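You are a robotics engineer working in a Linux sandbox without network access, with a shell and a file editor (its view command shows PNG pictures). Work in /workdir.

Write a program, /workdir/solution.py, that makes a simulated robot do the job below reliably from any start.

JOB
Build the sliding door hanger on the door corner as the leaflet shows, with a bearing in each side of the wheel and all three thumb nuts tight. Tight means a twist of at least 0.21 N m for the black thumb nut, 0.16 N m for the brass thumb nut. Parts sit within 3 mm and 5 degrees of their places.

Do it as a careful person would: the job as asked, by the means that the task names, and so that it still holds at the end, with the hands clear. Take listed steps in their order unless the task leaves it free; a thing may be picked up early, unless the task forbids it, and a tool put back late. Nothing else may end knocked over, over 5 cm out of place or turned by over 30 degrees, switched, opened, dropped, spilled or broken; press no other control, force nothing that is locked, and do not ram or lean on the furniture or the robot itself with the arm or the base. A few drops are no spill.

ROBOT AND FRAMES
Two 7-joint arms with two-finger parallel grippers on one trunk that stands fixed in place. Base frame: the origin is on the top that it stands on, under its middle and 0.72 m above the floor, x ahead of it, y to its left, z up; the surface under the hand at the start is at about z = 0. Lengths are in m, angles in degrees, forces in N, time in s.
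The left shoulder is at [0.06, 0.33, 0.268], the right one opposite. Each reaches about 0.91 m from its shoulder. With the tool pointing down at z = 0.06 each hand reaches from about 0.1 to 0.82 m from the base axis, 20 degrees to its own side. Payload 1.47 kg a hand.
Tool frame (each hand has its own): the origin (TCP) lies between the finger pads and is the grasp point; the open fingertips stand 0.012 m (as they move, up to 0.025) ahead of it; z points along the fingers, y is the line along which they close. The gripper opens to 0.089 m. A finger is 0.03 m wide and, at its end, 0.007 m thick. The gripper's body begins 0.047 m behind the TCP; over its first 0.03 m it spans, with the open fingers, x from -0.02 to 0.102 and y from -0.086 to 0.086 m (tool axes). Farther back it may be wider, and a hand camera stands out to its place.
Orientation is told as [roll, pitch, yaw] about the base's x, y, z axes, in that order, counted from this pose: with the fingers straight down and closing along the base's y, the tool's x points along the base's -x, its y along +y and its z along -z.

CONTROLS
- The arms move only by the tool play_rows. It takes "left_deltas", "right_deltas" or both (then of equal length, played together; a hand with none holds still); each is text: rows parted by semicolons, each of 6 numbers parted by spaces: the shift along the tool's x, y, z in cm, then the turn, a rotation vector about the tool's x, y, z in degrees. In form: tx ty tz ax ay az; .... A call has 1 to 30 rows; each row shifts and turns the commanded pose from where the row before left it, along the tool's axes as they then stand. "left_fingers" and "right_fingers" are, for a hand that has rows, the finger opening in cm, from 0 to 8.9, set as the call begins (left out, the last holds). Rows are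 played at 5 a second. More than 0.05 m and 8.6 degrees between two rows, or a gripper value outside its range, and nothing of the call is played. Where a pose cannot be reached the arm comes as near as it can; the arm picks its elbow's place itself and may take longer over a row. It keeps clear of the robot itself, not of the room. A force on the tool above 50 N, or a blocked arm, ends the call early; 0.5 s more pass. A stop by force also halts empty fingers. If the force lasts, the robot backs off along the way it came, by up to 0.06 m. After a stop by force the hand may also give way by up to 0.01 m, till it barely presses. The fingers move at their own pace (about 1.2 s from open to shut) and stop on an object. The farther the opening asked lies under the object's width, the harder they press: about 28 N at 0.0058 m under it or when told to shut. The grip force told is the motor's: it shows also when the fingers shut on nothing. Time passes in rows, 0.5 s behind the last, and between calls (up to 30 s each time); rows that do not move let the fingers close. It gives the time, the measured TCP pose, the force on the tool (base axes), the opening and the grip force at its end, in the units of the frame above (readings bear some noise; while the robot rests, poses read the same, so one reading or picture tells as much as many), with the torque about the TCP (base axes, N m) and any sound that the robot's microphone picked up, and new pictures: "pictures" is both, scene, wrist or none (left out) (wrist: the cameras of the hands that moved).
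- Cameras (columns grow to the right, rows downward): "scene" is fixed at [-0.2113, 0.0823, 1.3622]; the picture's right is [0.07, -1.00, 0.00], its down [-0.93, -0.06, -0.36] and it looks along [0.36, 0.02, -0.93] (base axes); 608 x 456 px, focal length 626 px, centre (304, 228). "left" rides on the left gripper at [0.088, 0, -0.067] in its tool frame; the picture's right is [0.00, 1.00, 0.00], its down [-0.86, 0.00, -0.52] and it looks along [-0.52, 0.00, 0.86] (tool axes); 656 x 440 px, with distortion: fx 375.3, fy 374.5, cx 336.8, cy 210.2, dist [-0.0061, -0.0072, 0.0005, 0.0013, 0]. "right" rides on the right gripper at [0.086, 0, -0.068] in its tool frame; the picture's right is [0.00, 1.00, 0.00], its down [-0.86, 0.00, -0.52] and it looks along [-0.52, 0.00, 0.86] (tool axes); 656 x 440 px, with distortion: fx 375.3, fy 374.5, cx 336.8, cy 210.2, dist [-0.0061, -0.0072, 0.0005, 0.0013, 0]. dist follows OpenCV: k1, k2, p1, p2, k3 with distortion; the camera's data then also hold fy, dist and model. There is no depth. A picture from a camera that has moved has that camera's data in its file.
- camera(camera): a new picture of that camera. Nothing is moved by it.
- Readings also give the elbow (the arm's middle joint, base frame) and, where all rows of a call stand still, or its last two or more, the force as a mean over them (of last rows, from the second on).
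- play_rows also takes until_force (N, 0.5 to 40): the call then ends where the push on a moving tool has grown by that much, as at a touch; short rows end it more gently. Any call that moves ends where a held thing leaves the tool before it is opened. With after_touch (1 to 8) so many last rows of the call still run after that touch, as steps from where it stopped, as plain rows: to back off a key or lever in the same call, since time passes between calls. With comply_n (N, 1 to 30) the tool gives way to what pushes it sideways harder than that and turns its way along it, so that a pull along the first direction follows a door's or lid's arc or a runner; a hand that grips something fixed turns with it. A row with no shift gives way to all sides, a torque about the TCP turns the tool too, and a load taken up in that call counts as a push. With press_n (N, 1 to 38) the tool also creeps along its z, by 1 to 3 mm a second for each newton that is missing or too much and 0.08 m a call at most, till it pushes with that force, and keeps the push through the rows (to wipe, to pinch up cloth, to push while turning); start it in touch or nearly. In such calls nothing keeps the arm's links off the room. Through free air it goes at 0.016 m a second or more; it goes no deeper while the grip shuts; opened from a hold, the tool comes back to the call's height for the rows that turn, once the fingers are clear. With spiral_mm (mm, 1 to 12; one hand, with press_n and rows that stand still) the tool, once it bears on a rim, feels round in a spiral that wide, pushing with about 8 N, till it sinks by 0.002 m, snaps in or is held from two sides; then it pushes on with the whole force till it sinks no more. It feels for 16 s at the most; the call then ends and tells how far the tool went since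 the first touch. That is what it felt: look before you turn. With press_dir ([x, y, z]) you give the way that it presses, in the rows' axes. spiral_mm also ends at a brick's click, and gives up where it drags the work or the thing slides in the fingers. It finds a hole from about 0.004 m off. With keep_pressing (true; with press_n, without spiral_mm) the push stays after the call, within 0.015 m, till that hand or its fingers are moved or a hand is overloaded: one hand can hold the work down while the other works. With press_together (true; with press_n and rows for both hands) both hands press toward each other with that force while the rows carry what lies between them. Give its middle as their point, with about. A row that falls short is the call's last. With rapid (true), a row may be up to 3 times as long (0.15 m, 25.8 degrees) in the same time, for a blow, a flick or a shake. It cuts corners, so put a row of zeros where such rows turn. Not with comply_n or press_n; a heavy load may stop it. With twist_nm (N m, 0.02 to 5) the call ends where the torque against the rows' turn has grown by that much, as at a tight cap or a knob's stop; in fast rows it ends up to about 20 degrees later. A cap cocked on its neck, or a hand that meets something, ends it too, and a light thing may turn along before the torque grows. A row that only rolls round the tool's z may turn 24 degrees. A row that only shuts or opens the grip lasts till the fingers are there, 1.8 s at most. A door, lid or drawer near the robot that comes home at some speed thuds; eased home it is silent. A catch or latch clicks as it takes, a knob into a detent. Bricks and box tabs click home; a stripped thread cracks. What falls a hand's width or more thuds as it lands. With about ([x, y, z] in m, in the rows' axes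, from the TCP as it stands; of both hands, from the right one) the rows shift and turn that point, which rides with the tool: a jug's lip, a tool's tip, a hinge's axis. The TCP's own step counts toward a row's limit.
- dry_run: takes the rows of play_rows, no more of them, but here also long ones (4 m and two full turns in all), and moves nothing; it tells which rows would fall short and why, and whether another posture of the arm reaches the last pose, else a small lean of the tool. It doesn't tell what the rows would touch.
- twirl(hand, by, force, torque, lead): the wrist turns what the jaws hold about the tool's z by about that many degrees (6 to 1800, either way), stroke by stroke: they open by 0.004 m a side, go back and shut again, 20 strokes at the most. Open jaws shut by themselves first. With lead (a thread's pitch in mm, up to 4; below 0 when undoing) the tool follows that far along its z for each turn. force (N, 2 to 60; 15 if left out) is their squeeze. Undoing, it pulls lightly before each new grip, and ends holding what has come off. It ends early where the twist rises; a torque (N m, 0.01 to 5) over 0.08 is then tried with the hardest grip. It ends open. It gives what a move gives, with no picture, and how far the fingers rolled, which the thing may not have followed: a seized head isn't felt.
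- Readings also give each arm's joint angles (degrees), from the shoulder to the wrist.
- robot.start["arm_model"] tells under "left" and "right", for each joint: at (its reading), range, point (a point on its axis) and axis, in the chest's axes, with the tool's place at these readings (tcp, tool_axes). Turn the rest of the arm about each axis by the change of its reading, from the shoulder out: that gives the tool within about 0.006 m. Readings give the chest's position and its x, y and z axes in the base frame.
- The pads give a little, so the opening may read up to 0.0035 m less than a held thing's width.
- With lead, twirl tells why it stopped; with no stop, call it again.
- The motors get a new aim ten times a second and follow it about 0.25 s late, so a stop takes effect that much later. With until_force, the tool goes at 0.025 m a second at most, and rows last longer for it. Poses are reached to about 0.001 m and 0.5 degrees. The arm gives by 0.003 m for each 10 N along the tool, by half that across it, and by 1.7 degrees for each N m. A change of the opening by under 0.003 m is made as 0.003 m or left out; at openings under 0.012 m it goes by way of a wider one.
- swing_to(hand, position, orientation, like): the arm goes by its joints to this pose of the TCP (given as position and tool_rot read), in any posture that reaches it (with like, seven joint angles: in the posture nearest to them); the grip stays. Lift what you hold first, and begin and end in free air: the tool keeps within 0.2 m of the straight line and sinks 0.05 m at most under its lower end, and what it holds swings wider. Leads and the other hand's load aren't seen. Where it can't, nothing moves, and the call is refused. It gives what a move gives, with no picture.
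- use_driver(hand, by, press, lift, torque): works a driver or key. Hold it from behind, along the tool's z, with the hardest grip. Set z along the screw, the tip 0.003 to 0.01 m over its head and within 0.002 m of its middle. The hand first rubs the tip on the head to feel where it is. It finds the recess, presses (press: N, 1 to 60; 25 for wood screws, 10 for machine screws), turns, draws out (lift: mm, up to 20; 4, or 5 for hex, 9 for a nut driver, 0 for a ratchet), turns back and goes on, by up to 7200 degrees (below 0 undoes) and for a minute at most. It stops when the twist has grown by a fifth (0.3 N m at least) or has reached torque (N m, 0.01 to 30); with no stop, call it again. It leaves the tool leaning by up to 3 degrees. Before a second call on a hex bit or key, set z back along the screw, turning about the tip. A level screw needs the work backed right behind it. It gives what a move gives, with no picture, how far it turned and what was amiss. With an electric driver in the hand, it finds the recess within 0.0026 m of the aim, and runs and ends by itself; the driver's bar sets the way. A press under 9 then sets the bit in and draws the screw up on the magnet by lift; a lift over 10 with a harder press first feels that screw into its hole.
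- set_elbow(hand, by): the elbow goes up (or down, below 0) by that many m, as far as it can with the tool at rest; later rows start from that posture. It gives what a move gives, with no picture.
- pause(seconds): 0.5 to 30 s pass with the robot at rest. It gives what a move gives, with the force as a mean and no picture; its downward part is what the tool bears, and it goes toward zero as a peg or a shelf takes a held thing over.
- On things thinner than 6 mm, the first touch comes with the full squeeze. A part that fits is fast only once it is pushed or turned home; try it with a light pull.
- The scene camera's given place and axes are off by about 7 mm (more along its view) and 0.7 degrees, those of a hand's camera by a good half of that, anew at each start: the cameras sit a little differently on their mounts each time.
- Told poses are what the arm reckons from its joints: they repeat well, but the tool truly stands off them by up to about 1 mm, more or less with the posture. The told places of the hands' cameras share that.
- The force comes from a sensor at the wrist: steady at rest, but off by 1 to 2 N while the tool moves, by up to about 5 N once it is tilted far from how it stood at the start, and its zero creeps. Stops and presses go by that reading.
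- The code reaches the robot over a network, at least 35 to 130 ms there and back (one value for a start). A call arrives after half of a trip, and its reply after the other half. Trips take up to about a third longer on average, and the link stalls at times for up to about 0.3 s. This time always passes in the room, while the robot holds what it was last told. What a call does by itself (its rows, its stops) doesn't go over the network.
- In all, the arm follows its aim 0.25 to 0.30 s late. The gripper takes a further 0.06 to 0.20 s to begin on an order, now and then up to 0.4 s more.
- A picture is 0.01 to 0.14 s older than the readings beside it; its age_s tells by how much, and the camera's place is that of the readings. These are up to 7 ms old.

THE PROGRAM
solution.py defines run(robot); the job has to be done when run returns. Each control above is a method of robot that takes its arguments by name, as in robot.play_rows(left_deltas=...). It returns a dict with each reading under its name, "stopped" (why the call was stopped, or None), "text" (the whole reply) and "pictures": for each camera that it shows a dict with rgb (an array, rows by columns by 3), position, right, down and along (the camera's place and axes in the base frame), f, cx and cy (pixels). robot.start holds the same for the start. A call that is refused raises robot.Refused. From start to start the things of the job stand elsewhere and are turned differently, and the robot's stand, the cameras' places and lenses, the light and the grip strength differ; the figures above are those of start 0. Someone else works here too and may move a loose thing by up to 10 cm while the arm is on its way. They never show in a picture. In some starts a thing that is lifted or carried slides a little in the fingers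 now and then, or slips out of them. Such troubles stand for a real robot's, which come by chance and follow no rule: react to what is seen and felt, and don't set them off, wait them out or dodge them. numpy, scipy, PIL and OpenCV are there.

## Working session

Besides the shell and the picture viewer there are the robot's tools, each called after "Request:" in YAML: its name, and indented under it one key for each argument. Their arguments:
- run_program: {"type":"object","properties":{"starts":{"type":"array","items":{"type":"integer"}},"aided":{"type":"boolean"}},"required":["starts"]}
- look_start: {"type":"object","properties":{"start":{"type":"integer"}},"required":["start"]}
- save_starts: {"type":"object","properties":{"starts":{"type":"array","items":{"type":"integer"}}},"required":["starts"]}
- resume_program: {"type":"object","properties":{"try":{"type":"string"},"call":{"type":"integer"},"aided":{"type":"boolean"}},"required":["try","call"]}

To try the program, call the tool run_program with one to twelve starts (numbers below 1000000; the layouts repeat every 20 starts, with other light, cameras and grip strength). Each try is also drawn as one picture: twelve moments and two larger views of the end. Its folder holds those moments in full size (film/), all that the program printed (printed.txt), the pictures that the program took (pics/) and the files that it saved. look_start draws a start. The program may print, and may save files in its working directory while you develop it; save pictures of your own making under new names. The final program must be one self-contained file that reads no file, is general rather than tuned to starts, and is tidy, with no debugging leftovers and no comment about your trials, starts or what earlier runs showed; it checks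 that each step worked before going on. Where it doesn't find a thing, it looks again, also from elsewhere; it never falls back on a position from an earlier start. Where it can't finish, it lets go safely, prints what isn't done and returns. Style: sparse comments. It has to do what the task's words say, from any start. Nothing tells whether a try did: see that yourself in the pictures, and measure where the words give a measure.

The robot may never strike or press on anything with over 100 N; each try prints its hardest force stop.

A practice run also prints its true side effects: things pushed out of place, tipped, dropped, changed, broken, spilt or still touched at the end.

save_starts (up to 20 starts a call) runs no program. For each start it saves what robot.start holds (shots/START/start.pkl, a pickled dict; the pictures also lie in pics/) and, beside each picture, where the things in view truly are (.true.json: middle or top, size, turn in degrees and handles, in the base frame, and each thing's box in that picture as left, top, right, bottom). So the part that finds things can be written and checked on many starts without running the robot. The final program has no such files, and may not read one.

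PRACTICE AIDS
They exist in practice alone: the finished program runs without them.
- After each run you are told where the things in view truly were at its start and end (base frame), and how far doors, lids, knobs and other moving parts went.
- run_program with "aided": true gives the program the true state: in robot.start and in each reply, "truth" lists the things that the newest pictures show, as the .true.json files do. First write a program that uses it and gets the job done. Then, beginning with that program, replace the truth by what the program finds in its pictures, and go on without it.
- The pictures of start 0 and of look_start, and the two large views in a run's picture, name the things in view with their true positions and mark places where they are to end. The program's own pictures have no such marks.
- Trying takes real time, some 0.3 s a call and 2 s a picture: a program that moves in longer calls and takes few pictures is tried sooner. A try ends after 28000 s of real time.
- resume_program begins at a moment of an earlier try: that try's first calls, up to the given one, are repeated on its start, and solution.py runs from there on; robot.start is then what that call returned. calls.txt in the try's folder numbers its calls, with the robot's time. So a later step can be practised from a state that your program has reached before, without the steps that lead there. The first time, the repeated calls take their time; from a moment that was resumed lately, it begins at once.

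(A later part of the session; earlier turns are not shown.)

View /workdir/tmp/sc8.png

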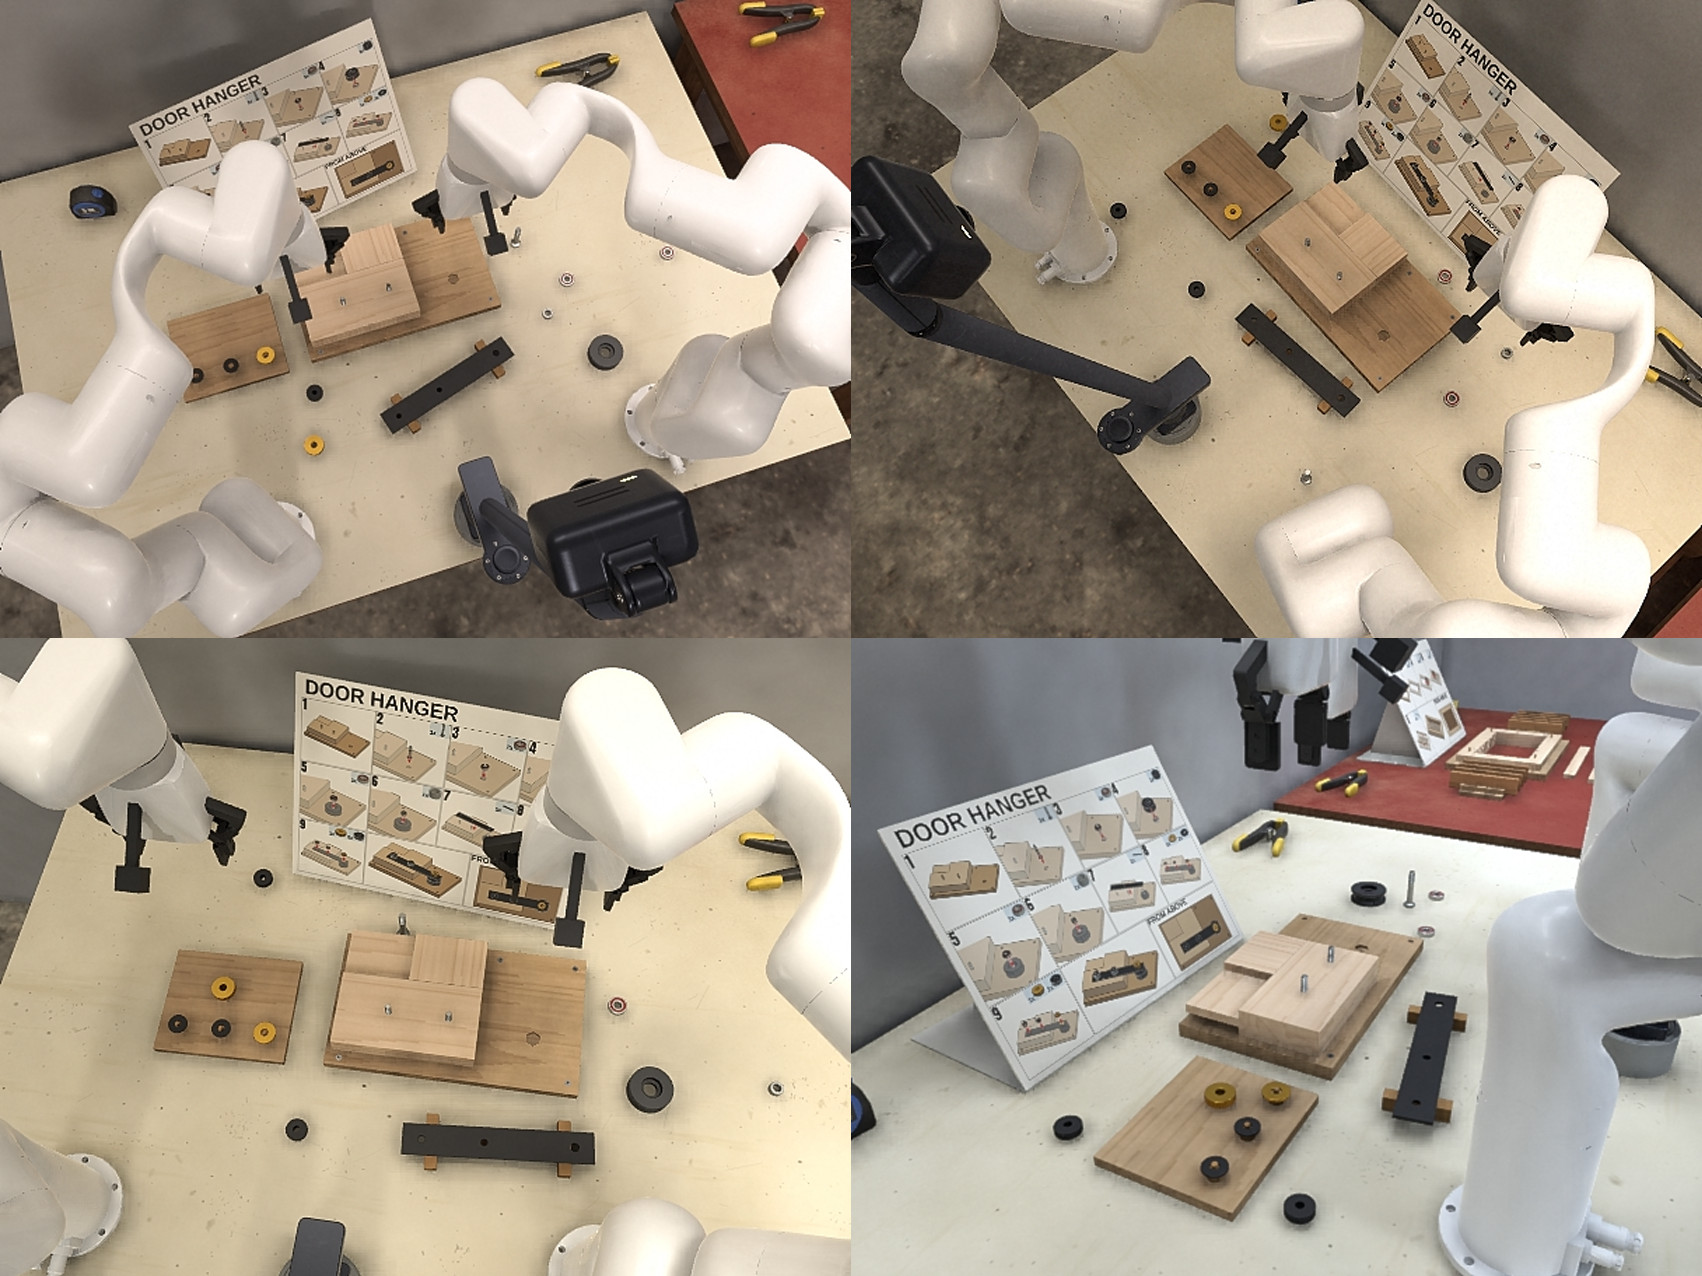

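View /workdir/tmp/sc16.png

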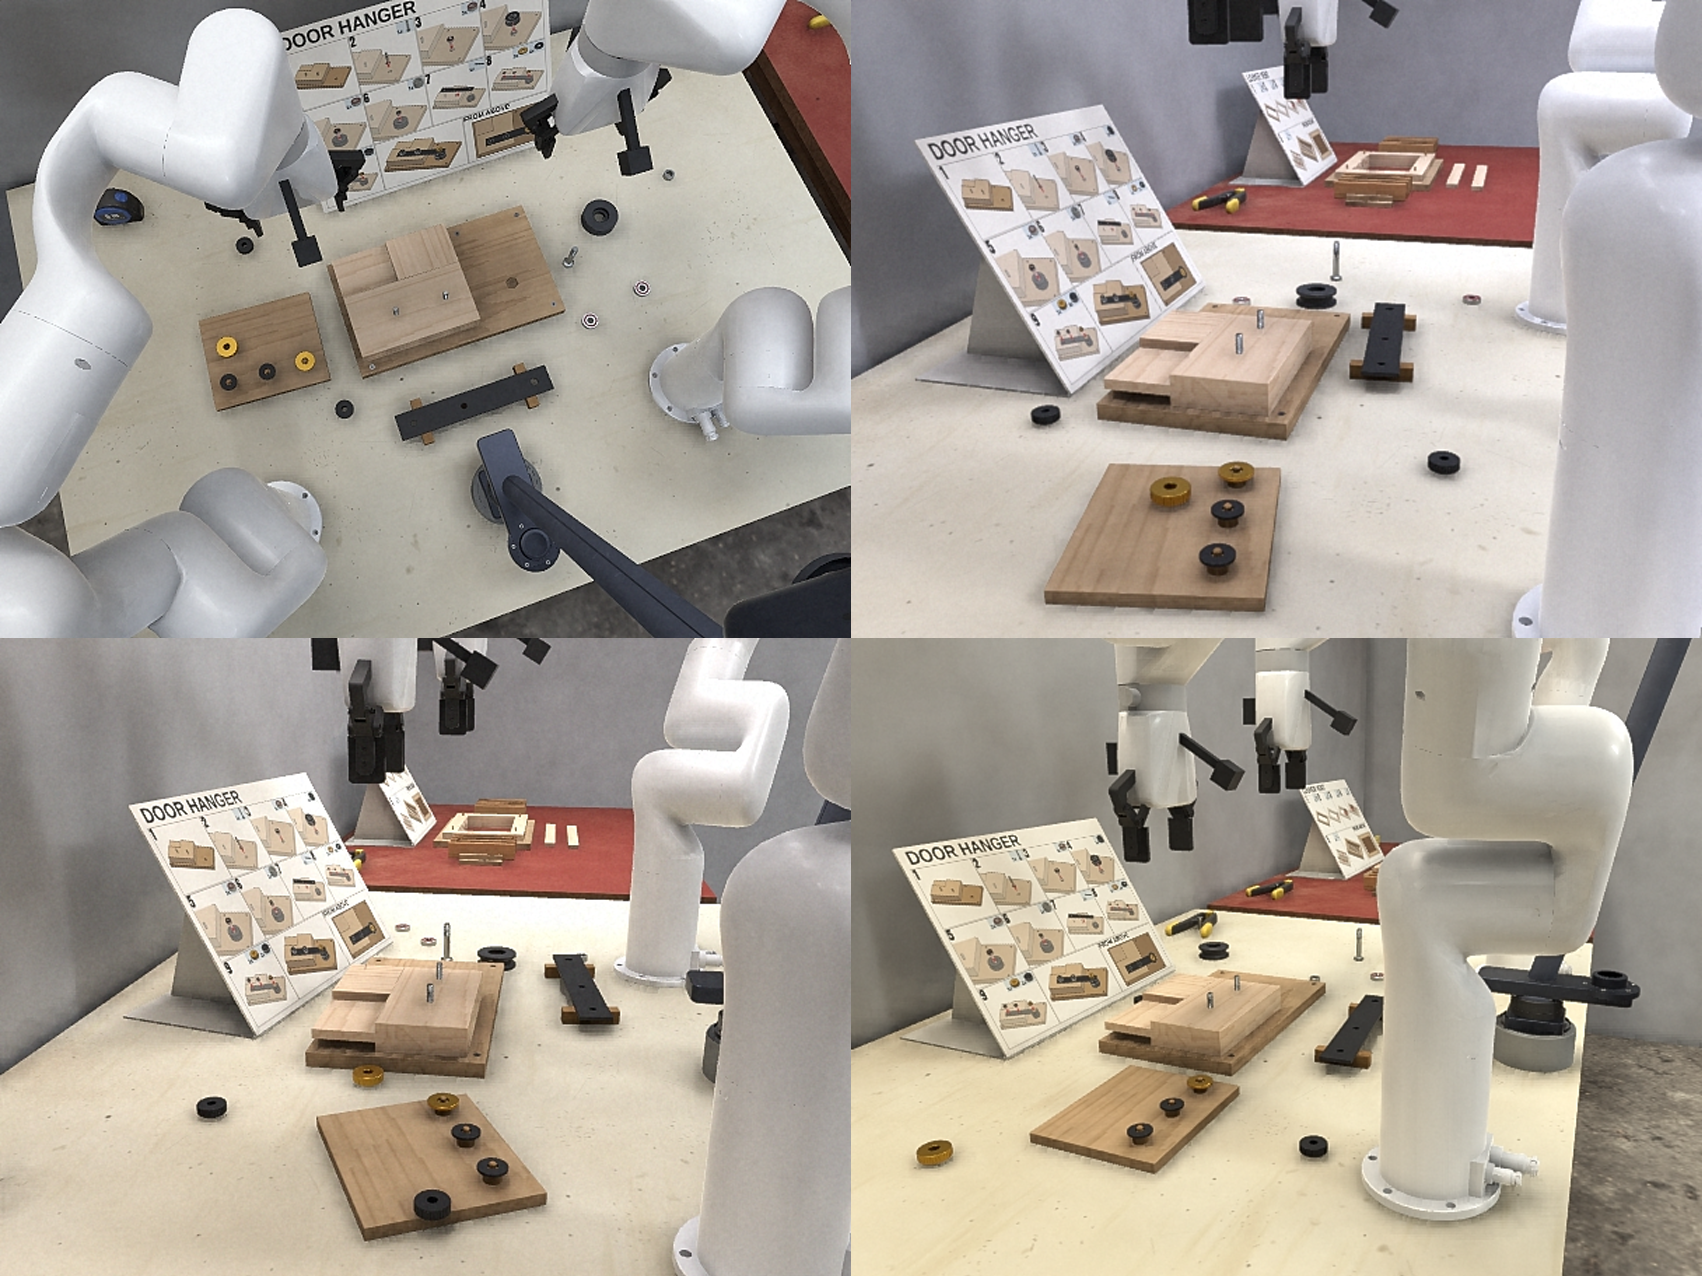

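Request:
look_start:
  start: 2

```text
clock: 0.0
left_position: [0.0688, 0.7302, 0.3331]
left_tool_rot: [0.0, 0.0, 0.0]
left_force: [0.0, 0.0, 0.0]
left_torque: [0.0, 0.0, 0.0]
left_opening: 0.0887
left_finger_force: 0.1
left_joint angles: [-87.0, -15.3, -1.5, 115.5, -0.4, 79.7, 91.6]
left_elbow: [0.057, 0.3038, 0.5651]
right_position: [0.4627, 0.0181, 0.2996]
right_tool_rot: [0.1, -0.1, 0.1]
right_force: [0.0, 0.0, 0.0]
right_torque: [0.0, 0.0, 0.0]
right_opening: 0.0887
right_finger_force: 0.0
right_joint angles: [29.7, 10.6, 12.4, 92.4, -2.3, 77.1, -137.6]
right_elbow: [0.1449, -0.2678, 0.5471]
chest position: [-0.0001, 0.0001, 0.2679]
chest axes: [[1.0, 0.0004, 0.0], [-0.0004, 1.0, 0.0], [0.0, 0.0, 1.0]]
pictures: runs/002_start2/pics/000_scene.png, runs/002_start2/pics/000_right.png, runs/002_start2/pics/000_left.png
```

```bash
cd /workdir; mkdir -p dev; cat > dev/base0.py <<'EOF'
import numpy as np, cv2, pickle
from scipy.spatial.transform import Rotation as Rot
R0=np.diag([-1.,1,-1])
def rmat(rpy): return Rot.from_euler('xyz',rpy,degrees=True).as_matrix()@R0
class B:
    def __init__(s,robot):
        s.r=robot; s.last=robot.start; s.n=0
    def pose(s,h): return np.array(s.last[h+'_position']),rmat(s.last[h+'_tool_rot'])
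    def rows(s,h,p,R,step=0.045,astep=8,n=None):
        p0,Ra=s.pose(h); p=np.array(p,float)
        rv=Rot.from_matrix(Ra.T@R).as_rotvec()
        n=n or int(max(1,np.ceil(np.linalg.norm(p-p0)/step),np.ceil(np.degrees(np.linalg.norm(rv))/astep)))
        out=[];Rc=Ra
        for i in range(n):
            d=Rc.T@(p-p0)/n
            out.append(list(d*100)+list(np.degrees(rv)/n)); Rc=Rc@Rot.from_rotvec(rv/n).as_matrix()
        return out
    def play(s,h,rows,f=None,**k):
        for i in range(0,len(rows),30):
            a={h+'_deltas':';'.join(' '.join('%.4f'%v for v in r) for r in rows[i:i+30])}
            if f is not None: a[h+'_fingers']=f*100
            s.last=s.r.play_rows(**a,**k)
            if s.last['stopped']: print('STOP',s.last['stopped']); break
        return s.last
    def move(s,h,p,rpy,f=None,step=0.045,**k):
        r=s.play(h,s.rows(h,p,rmat(rpy),step),f,**k)
        print(h,np.round(p,4),rpy,'->',r[h+'_position'],r[h+'_tool_rot'],r[h+'_joint angles'],r[h+'_force'],r[h+'_opening'])
        return r
    def snap(s,h,name):
        r=s.r.camera(camera=h)
        pickle.dump(r,open(name+'.pkl','wb'))
        return r
EOF
cat dev/base0.py > solution.py; cat >> solution.py <<'EOF'
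def run(robot):
    b=B(robot)
    print(robot.start['truth'])
    print([m for m in dir(robot) if not m.startswith('_')])
    for z,x in ((0.27,0.60),(0.17,0.545)):
        for y in (-0.04,0.16) if z>0.2 else (0.16,-0.04):
            b.move('right',[x,y,z],[0,-25,0])
            r=b.snap('right','leaf_%d_%d'%(z*100,y*100))
    print(r['text']); print(r.keys())
    print(b.last['text'])
    b.move('right',[0.42,0.0,0.17],[0,0,0]); b.snap('right','a')
    b.move('right',[0.40,0.02,0.08],[0,0,0]); b.snap('right','b')
    b.move('right',[0.40,0.02,0.16],[0,0,0])
    b.move('right',[0.40,0.19,0.13],[0,0,0]); b.snap('right','c')
    b.move('right',[0.24,0.0,0.13],[0,0,0]); b.snap('right','d')
    b.move('right',[0.21,-0.007,0.05],[0,0,0]); b.snap('right','e')
    b.move('right',[0.24,0.0,0.13],[0,0,0])
    b.move('right',[0.44,-0.17,0.13],[0,0,0])
    b.move('right',[0.44,-0.17,0.04],[0,0,0]); b.snap('right','f')
    b.move('left',[0.39,0.42,0.08],[0,0,0]); b.snap('left','g')
EOF
```

```text
(no output)
```

Request:
run_program:
  starts: [0]
  aided: true

```text
start 0: the program ran to its end; ended at 24 s after 25 calls; force stops 0; side effects: none; picture: runs/003_start0/film.png
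truly, at the start (base frame, m): axle bolt middle [0.165, -0.184, 0.03], turned -15.0 degrees; ball bearing middle [0.442, -0.113, 0.004], turned 141.0 degrees; ball bearing middle [0.102, 0.029, 0.004], turned 156.0 degrees; grooved wheel middle [0.212, -0.007, 0.011], turned -65.0 degrees; steel spacer middle [0.443, -0.228, 0.005], turned -43.0 degrees; hanger strap middle [0.238, 0.22, 0.021], turned -87.0 degrees; black washer middle [0.357, 0.483, 0.024], turned -83.0 degrees; black washer middle [0.364, 0.424, 0.024], turned -83.0 degrees; brass washer middle [0.372, 0.364, 0.024], turned -83.0 degrees; black thumb nut middle [0.565, 0.332, 0.006], turned -42.0 degrees; black thumb nut middle [0.543, 0.123, 0.006], turned 76.0 degrees; brass thumb nut middle [0.417, 0.397, 0.018], turned -73.0 degrees; leaflet middle [0.677, 0.063, 0.133], turned -90.0 degrees; washer board middle [0.404, 0.429, 0.014], turned -83.0 degrees; tape measure middle [0.73, 0.6, 0.033], turned -101.0 degrees
truly, at the end (base frame, m): axle bolt middle [0.165, -0.184, 0.03], turned -15.0 degrees; ball bearing middle [0.442, -0.113, 0.004], turned 141.0 degrees; ball bearing middle [0.102, 0.029, 0.004], turned 156.0 degrees; grooved wheel middle [0.212, -0.007, 0.011], turned -65.0 degrees; steel spacer middle [0.443, -0.228, 0.005], turned -43.0 degrees; hanger strap middle [0.238, 0.22, 0.021], turned -87.0 degrees; black washer middle [0.357, 0.483, 0.024], turned -83.0 degrees; black washer middle [0.364, 0.424, 0.024], turned -83.0 degrees; brass washer middle [0.372, 0.364, 0.024], turned -83.0 degrees; black thumb nut middle [0.565, 0.332, 0.006], turned -42.0 degrees; black thumb nut middle [0.543, 0.123, 0.006], turned 76.0 degrees; brass thumb nut middle [0.417, 0.397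, 0.018], turned -73.0 degrees; washer board middle [0.404, 0.429, 0.014], turned -83.0 degrees; strap rest middle [0.238, 0.22, 0.009], turned -87.0 degrees; leaflet middle [0.677, 0.063, 0.133], turned -90.0 degrees; spring clamp middle [0.752, -0.339, 0.012], turned -83.0 degrees
 -112.1] [0.4, -0.3, -0.1] 0.0887
right [ 0.545 -0.04   0.17 ] [0, -25, 0] -> [0.545, -0.0408, 0.1709] [0.1, -25.3, 0.2] [29.5, 10.1, 4.1, 121.8, -29.6, 29.8, -123.3] [0.1, -0.5, -0.3] 0.0887
taken
dict_keys(['stopped', 'text', 'taken', 'truth', 'pictures'])
clock: 6.9
left_position: [0.4489, 0.4871, 0.3581]
left_tool_rot: [0.0, 0.0, 0.0]
left_force: [-0.2, 0.0, 0.0]
left_torque: [0.01, -0.03, -0.01]
left_opening: 0.0887
left_finger_force: 0.1
left_joint angles: [-62.7, -14.1, 35.2, 107.4, 8.1, 84.3, 150.7]
left_elbow: [0.073, 0.29, 0.563]
right_position: [0.545, -0.0408, 0.1709]
right_tool_rot: [0.1, -25.3, 0.2]
right_force: [0.1, -0.5, -0.3]
right_torque: [0.06, -0.02, 0.1]
right_opening: 0.0887
right_finger_force: 0.1
right_joint angles: [29.5, 10.1, 4.1, 121.8, -29.6, 29.8, -123.3]
right_elbow: [0.1481, -0.2761, 0.547]
right joints allow a turn about the tool's z of: [360.0, -50.0]
chest position: [-0.0002, -0.0, 0.2679]
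chest axes: [[1.0, -0.0001, 0.0], [0.0001, 1.0, 0.0], [0.0, 0.0, 1.0]]
right [0.42 0.   0.17] [0, 0, 0] -> [0.4204, 0.0011, 0.1695] [-0.1, 0.0, -0.1] [29.8, 7.6, 13.2, 118.1, -2.2, 54.7, -135.7] [0.3, 0.2, 0.4] 0.0887
right [0.4  0.02 0.08] [0, 0, 0] -> [0.3997, 0.0195, 0.0798] [-0.1, 0.2, -0.2] [32.0, 16.2, 14.1, 123.5, -5.9, 41.2, -129.8] [0.3, 0.0, 0.1] 0.0887
right [0.4  0.02 0.16] [0, 0, 0] -> [0.4004, 0.0201, 0.1599] [0.0, 0.1, -0.2] [30.7, 8.2, 15.7, 119.1, -2.7, 53.1, -132.0] [0.3, 0.1, -0.1] 0.0887
right [0.4  0.19 0.13] [0, 0, 0] -> [0.399, 0.19, 0.1293] [-0.1, 0.1, 0.2] [45.9, 35.5, 14.5, 85.1, -9.6, 60.9, -117.7] [0.0, -0.1, -0.1] 0.0887
right [0.24 0.   0.13] [0, 0, 0] -> [0.2404, -0.0002, 0.1298] [0.1, -0.1, 0.2] [41.3, -10.1, 20.0, 144.8, 4.8, 44.6, -122.6] [0.1, -0.2, -0.1] 0.0887
right [ 0.21  -0.007  0.05 ] [0, 0, 0] -> [0.2096, -0.0071, 0.0498] [-0.1, 0.0, 0.2] [42.2, -0.6, 23.0, 152.2, 0.4, 28.4, -115.3] [0.4, -0.4, -0.2] 0.0887
right [0.24 0.   0.13] [0, 0, 0] -> [0.2404, -0.0006, 0.1306] [0.0, 0.0, -0.4] [40.9, -10.2, 20.4, 144.7, 5.0, 44.9, -122.2] [0.1, 0.1, -0.2] 0.0887
right [ 0.44 -0.17  0.13] [0, 0, 0] -> [0.4389, -0.1687, 0.1298] [0.1, -0.2, 0.1] [24.3, -2.8, -1.3, 137.8, -0.1, 44.8, -157.0] [0.2, 0.0, 0.0] 0.0887
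right [ 0.44 -0.17  0.04] [0, 0, 0] -> [0.4404, -0.1708, 0.0404] [0.0, 0.0, 0.1] [23.7, 9.7, -0.9, 141.0, 0.4, 29.3, -157.7] [-0.2, -0.1, -0.1] 0.0887
left [0.39 0.42 0.08] [0, 0, 0] -> [0.3896, 0.4195, 0.0805] [0.0, 0.1, 0.0] [-56.4, -11.5, 42.9, 153.8, 13.5, 35.5, 154.8] [-0.2, 0.2, 0.3] 0.0887
```

```bash
cd /workdir; ls -R runs/003_start0; head -c 4500 runs/003_start0/printed.txt | tail -c 2500; cat runs/003_start0/calls.txt | cut -c1-200 | head; python3 -c "
import cv2,glob,numpy as np
fs=sorted(glob.glob('runs/003_start0/pics/*right.png'))
print(fs)
ims=[cv2.resize(cv2.rotate(cv2.imread(f),cv2.ROTATE_180),None,fx=1.4,fy=1.4,interpolation=cv2.INTER_CUBIC) for f in fs]
cv2.imwrite('tmp/a.png',np.vstack([np.hstack([ims[2],ims[1]]),np.hstack([ims[3],ims[4]])]))
"
```

```text
runs/003_start0:
a.pkl
b.pkl
c.pkl
calls.txt
d.pkl
e.pkl
f.pkl
film
film.png
g.pkl
leaf_17_-4.pkl
leaf_17_16.pkl
leaf_27_-4.pkl
leaf_27_16.pkl
pics
printed.txt
solution.py

runs/003_start0/film:
00_0s.png
01_0s.png
02_5s.png
03_5s.png
04_10s.png
05_10s.png
06_16s.png
07_16s.png
08_22s.png
09_22s.png
10_24s.png
11_24s.png

runs/003_start0/pics:
000_left.json
000_left.png
000_right.json
000_right.png
000_scene.json
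000_scene.png
002_right.json
002_right.png
004_right.json
004_right.png
007_right.json
007_right.png
009_right.json
009_right.png
011_right.json
011_right.png
014_right.json
014_right.png
017_right.json
017_right.png
019_right.json
019_right.png
022_right.json
022_right.png
027_right.json
027_right.png
029_left.json
029_left.png
028]}, {'name': 'tape measure', 'centre': [0.73, 0.6, 0.033], 'size': [0.072, 0.032, 0.067], 'yaw': -101.0, 'tilt': 1, 'foot_top_z': [0.0, 0.067]}]
['Refused', 'start']
right [ 0.6  -0.04  0.27] [0, -25, 0] -> [0.5998, -0.0404, 0.2699] [0.0, -24.7, 0.0] [26.2, 11.6, 6.0, 103.3, -19.7, 45.5, -136.7] [0.3, -0.1, -0.1] 0.0887
right [0.6  0.16 0.27] [0, -25, 0] -> [0.6008, 0.1598, 0.2705] [0.1, -25.1, -0.1] [42.4, 41.5, 8.9, 57.8, -26.9, 65.8, -123.8] [0.3, -0.2, 0.3] 0.0887
right [0.545 0.16  0.17 ] [0, -25, 0] -> [0.5445, 0.1609, 0.17] [0.0, -25.2, 0.1] [45.9, 35.3, 5.8, 83.5, -30.6, 48.6, -112.1] [0.4, -0.3, -0.1] 0.0887
right [ 0.545 -0.04   0.17 ] [0, -25, 0] -> [0.545, -0.0408, 0.1709] [0.1, -25.3, 0.2] [29.5, 10.1, 4.1, 121.8, -29.6, 29.8, -123.3] [0.1, -0.5, -0.3] 0.0887
taken
dict_keys(['stopped', 'text', 'taken', 'truth', 'pictures'])
clock: 6.9
left_position: [0.4489, 0.4871, 0.3581]
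left_tool_rot: [0.0, 0.0, 0.0]
left_force: [-0.2, 0.0, 0.0]
left_torque: [0.01, -0.03, -0.01]
left_opening: 0.0887
left_finger_force: 0.1
left_joint angles: [-62.7, -14.1, 35.2, 107.4, 8.1, 84.3, 150.7]
left_elbow: [0.073, 0.29, 0.563]
right_position: [0.545, -0.0408, 0.1709]
right_tool_rot: [0.1, -25.3, 0.2]
right_force: [0.1, -0.5, -0.3]
right_torque: [0.06, -0.02, 0.1]
right_opening: 0.0887
right_finger_force: 0.1
right_joint angles: [29.5, 10.1, 4.1, 121.8, -29.6, 29.8, -123.3]
right_elbow: [0.1481, -0.2761, 0.547]
right joints allow a turn about the tool's z of: [360.0, -50.0]
chest position: [-0.0002, -0.0, 0.2679]
chest axes: [[1.0, -0.0001, 0.0], [0.0001, 1.0, 0.0], [0.0, 0.0, 1.0]]
right [0.42 0.   0.17] [0, 0, 0] -> [0.4204, 0.0011, 0.1695] [-0.1, 0.0, -0.1] [29.8, 7.6, 13.2, 118.1, -2.2, 54.7, -135.7] [0.3, 0.2, 0.4] 0.0887
right [0.4  0.02 0.08] [0, 0, 0] -> [0.3997, 0.0195, 0.0798] [-0.1, 0.2, -0.2] [32.0, 16.2, 14.1, 123.5, -5.9, 41.2, -129.8] [0.3, 0.0, 0.1] 0.0887
right [0.4  0.02 0.16] [0, 0, 0] -> [0.4004, 0.0201, 0.1599] [0.0, 0.1, -0.2] [30.7, 8.2, 15.7, 119.1, -2.7, 53.1, -132.0] [0.3, 0.1, -0.1] 0.0887
right [0.4  0.19 0.13] [0, 0, 0] -> [0.399, 0.19, 0.1293] [-0.1, 0.1, 0.2] [45.9, 35.5, 14.5, 85.1, -9.6, 60.9, -117.7] [0.0, -0.1, -0.1] 0.0887
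right [0.24 0.   0.13] [0, 0, 0] -> [0.2404, -0.0002, 0.1298] [0.1, -0.1, 0.2] [41.3, -10.1, 20.0, 144.8, 4.8, 44.6, -122.6] [0.1, -0.2, -0.1] 0.0887
right [ 0.21  -0.007  0.05 ] [0, 0, 0] -> [0.2096, -0.0071, 0.0498] [-0.1, 0.0, 0.2] [42.2, -0.6, 23.0, 152.2, 0.4, 28.4, -115.3] [0.4, -0.4, -0.2] 0.0887
righ1 1.5 s play_rows
2 1.6 s camera
3 3.2 s play_rows
4 3.2 s camera
5 5.2 s play_rows
6 5.3 s camera
7 6.9 s play_rows
8 6.9 s camera
9 9.2 s play_rows
10 9.2 s camera
['runs/003_start0/pics/000_right.png', 'runs/003_start0/pics/002_right.png', 'runs/003_start0/pics/004_right.png', 'runs/003_start0/pics/007_right.png', 'runs/003_start0/pics/009_right.png', 'runs/003_start0/pics/011_right.png', 'runs/003_start0/pics/014_right.png', 'runs/003_start0/pics/017_right.png', 'runs/003_start0/pics/019_right.png', 'runs/003_start0/pics/022_right.png', 'runs/003_start0/pics/027_right.png']
```

View /workdir/tmp/a.png

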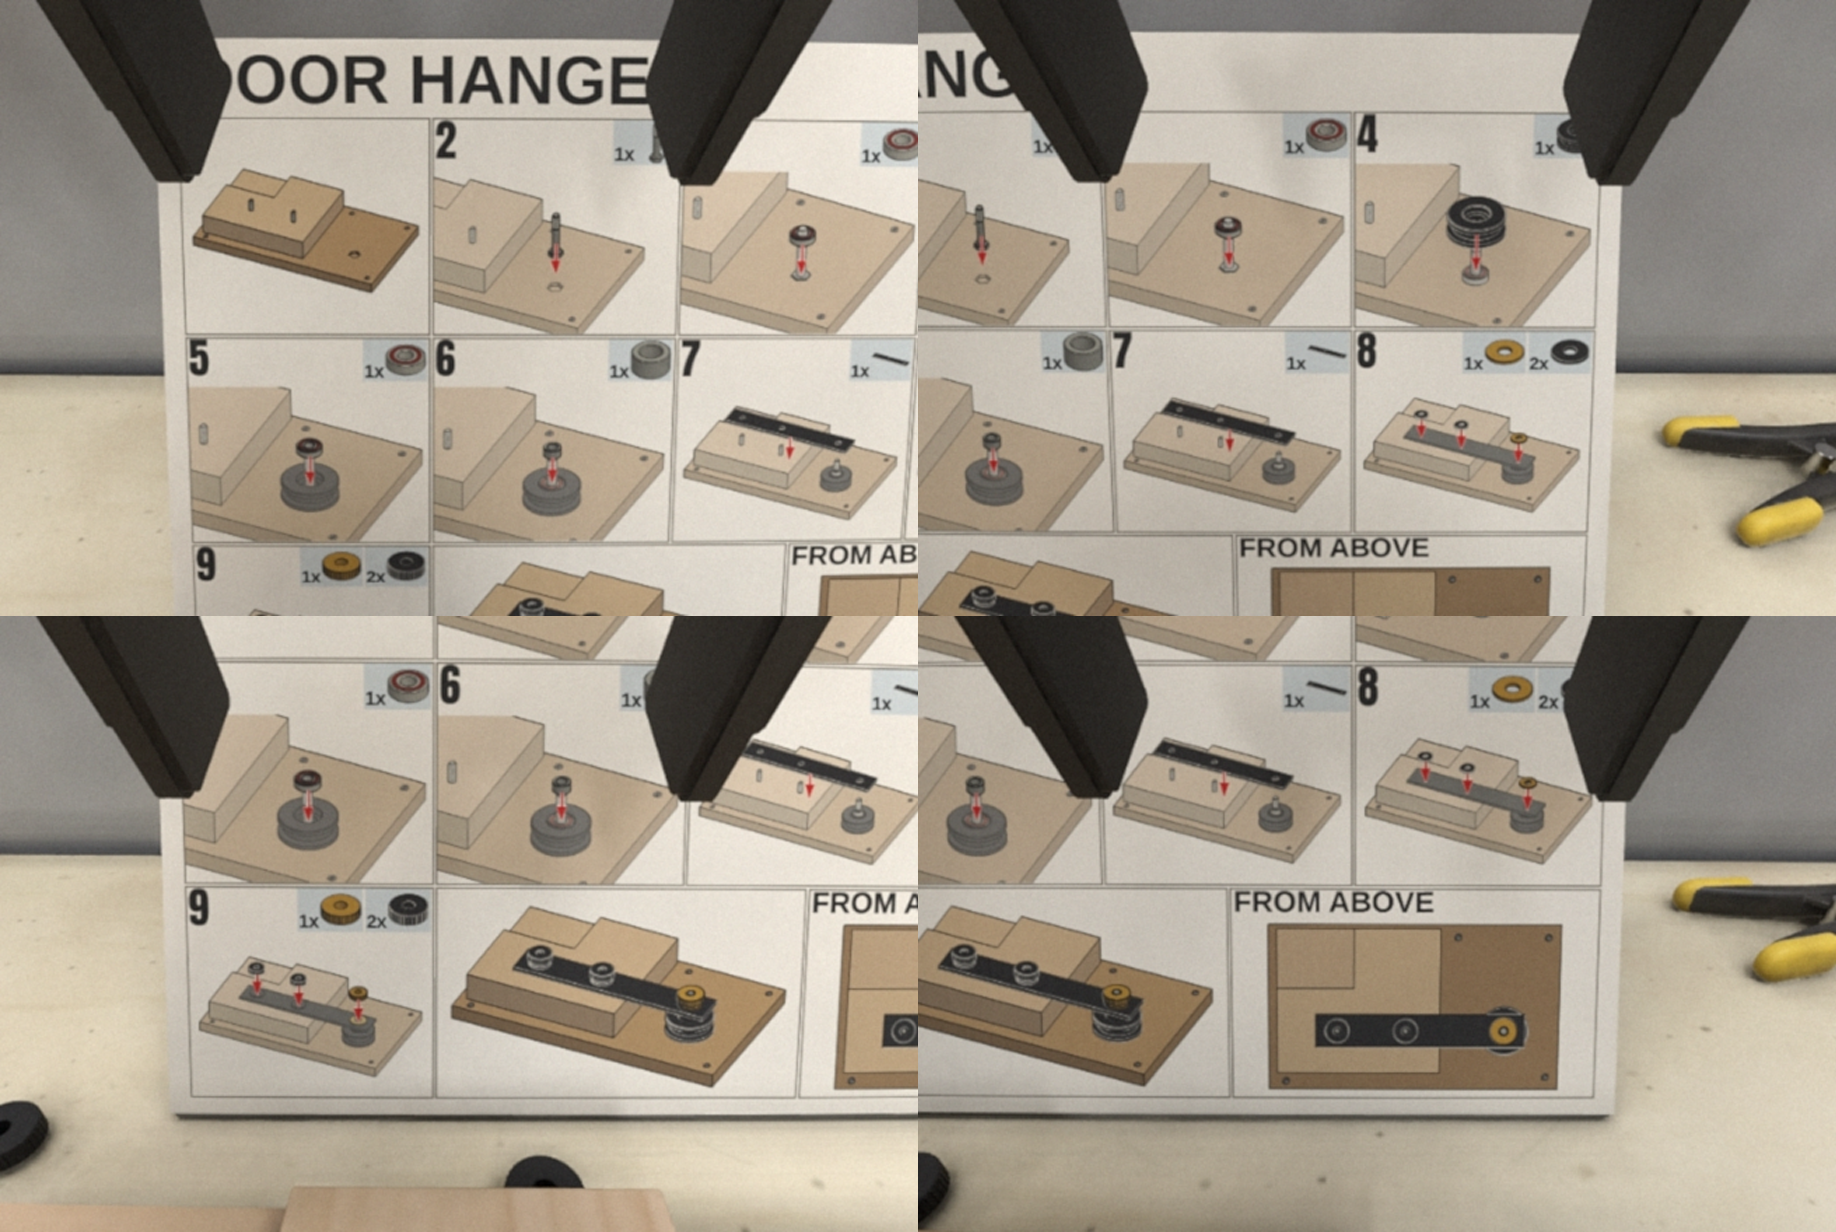

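```bash
cd /workdir; python3 -c "
import cv2,glob,numpy as np
fs=['runs/003_start0/pics/%s.png'%s for s in ['014_right','017_right','019_right','022_right','027_right','029_left']]
ims=[cv2.resize(cv2.imread(f),None,fx=1.3,fy=1.3,interpolation=cv2.INTER_CUBIC) for f in fs]
cv2.imwrite('tmp/a.png',np.vstack([np.hstack(ims[i:i+2]) for i in (0,2,4)]))
"; python3 - <<'EOF'
import pickle
r=pickle.load(open('/workdir/runs/003_start0/b.pkl','rb'))
print(r['truth']); print({k:v for k,v in r['pictures']['right'].items() if k!='rgb'})
EOF
```

```text
[{'name': 'axle bolt', 'centre': [0.165, -0.184, 0.03], 'size': [0.017, 0.02, 0.061], 'yaw': -15.0, 'tilt': 0, 'foot_top_z': [0.0, 0.061]}, {'name': 'ball bearing', 'centre': [0.442, -0.113, 0.004], 'size': [0.026, 0.026, 0.008], 'yaw': 141.0, 'tilt': 0, 'foot_top_z': [0.0, 0.008]}, {'name': 'ball bearing', 'centre': [0.102, 0.029, 0.004], 'size': [0.026, 0.026, 0.008], 'yaw': 156.0, 'tilt': 0, 'foot_top_z': [0.0, 0.008]}, {'name': 'grooved wheel', 'centre': [0.212, -0.007, 0.011], 'size': [0.058, 0.058, 0.022], 'yaw': -65.0, 'tilt': 0, 'foot_top_z': [0.0, 0.022]}, {'name': 'steel spacer', 'centre': [0.443, -0.228, 0.005], 'size': [0.018, 0.018, 0.01], 'yaw': -43.0, 'tilt': 0, 'foot_top_z': [0.0, 0.01]}, {'name': 'hanger strap', 'centre': [0.238, 0.22, 0.021], 'size': [0.245, 0.04, 0.005], 'yaw': -87.0, 'tilt': 0, 'foot_top_z': [0.018, 0.023]}, {'name': 'black washer', 'centre': [0.357, 0.483, 0.024], 'size': [0.026, 0.026, 0.003], 'yaw': -83.0, 'tilt': 0, 'foot_top_z': [0.022, 0.025]}, {'name': 'black washer', 'centre': [0.364, 0.424, 0.024], 'size': [0.026, 0.026, 0.003], 'yaw': -83.0, 'tilt': 0, 'foot_top_z': [0.022, 0.025]}, {'name': 'brass washer', 'centre': [0.372, 0.364, 0.024], 'size': [0.03, 0.03, 0.003], 'yaw': -83.0, 'tilt':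 0, 'foot_top_z': [0.022, 0.025]}, {'name': 'black thumb nut', 'centre': [0.565, 0.332, 0.006], 'size': [0.028, 0.028, 0.012], 'yaw': -42.0, 'tilt': 0, 'foot_top_z': [0.0, 0.012]}, {'name': 'black thumb nut', 'centre': [0.543, 0.123, 0.006], 'size': [0.028, 0.028, 0.012], 'yaw': 76.0, 'tilt': 0, 'foot_top_z': [0.0, 0.012]}, {'name': 'brass thumb nut', 'centre': [0.417, 0.397, 0.018], 'size': [0.032, 0.032, 0.012], 'yaw': -73.0, 'tilt': 0, 'foot_top_z': [0.012, 0.024]}, {'name': 'strap rest', 'centre': [0.238, 0.22, 0.009], 'size': [0.186, 0.07, 0.018], 'yaw': -87.0, 'tilt': 0, 'foot_top_z': [0.0, 0.018]}, {'name': 'leaflet', 'centre': [0.677, 0.063, 0.133], 'size': [0.42, 0.193, 0.265], 'yaw': -90.0, 'tilt': 0, 'foot_top_z': [0.0, 0.265]}, {'name': 'washer board', 'centre': [0.404, 0.429, 0.014], 'size': [0.18, 0.15, 0.028], 'yaw': -83.0, 'tilt': 0, 'foot_top_z': [0.0, 0.028]}, {'name': 'tape measure', 'centre': [0.73, 0.6, 0.033], 'size': [0.072, 0.032, 0.067], 'yaw': -101.0, 'tilt': 1, 'foot_top_z': [0.0, 0.067]}]
{'position': array([0.3128, 0.0196, 0.1475]), 'right': array([ 0.0031,  1.    , -0.0015]), 'down': array([ 0.858 , -0.0019,  0.5138]), 'along': array([ 0.5138, -0.0029, -0.858 ]), 'f': 375.3, 'cx': 336.8, 'cy': 210.2, 'fy': 374.5, 'dist': array([-0.0061, -0.0072,  0.0005,  0.0013,  0.    ]), 'model': 'radial', 'age_s': 0.042}
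```

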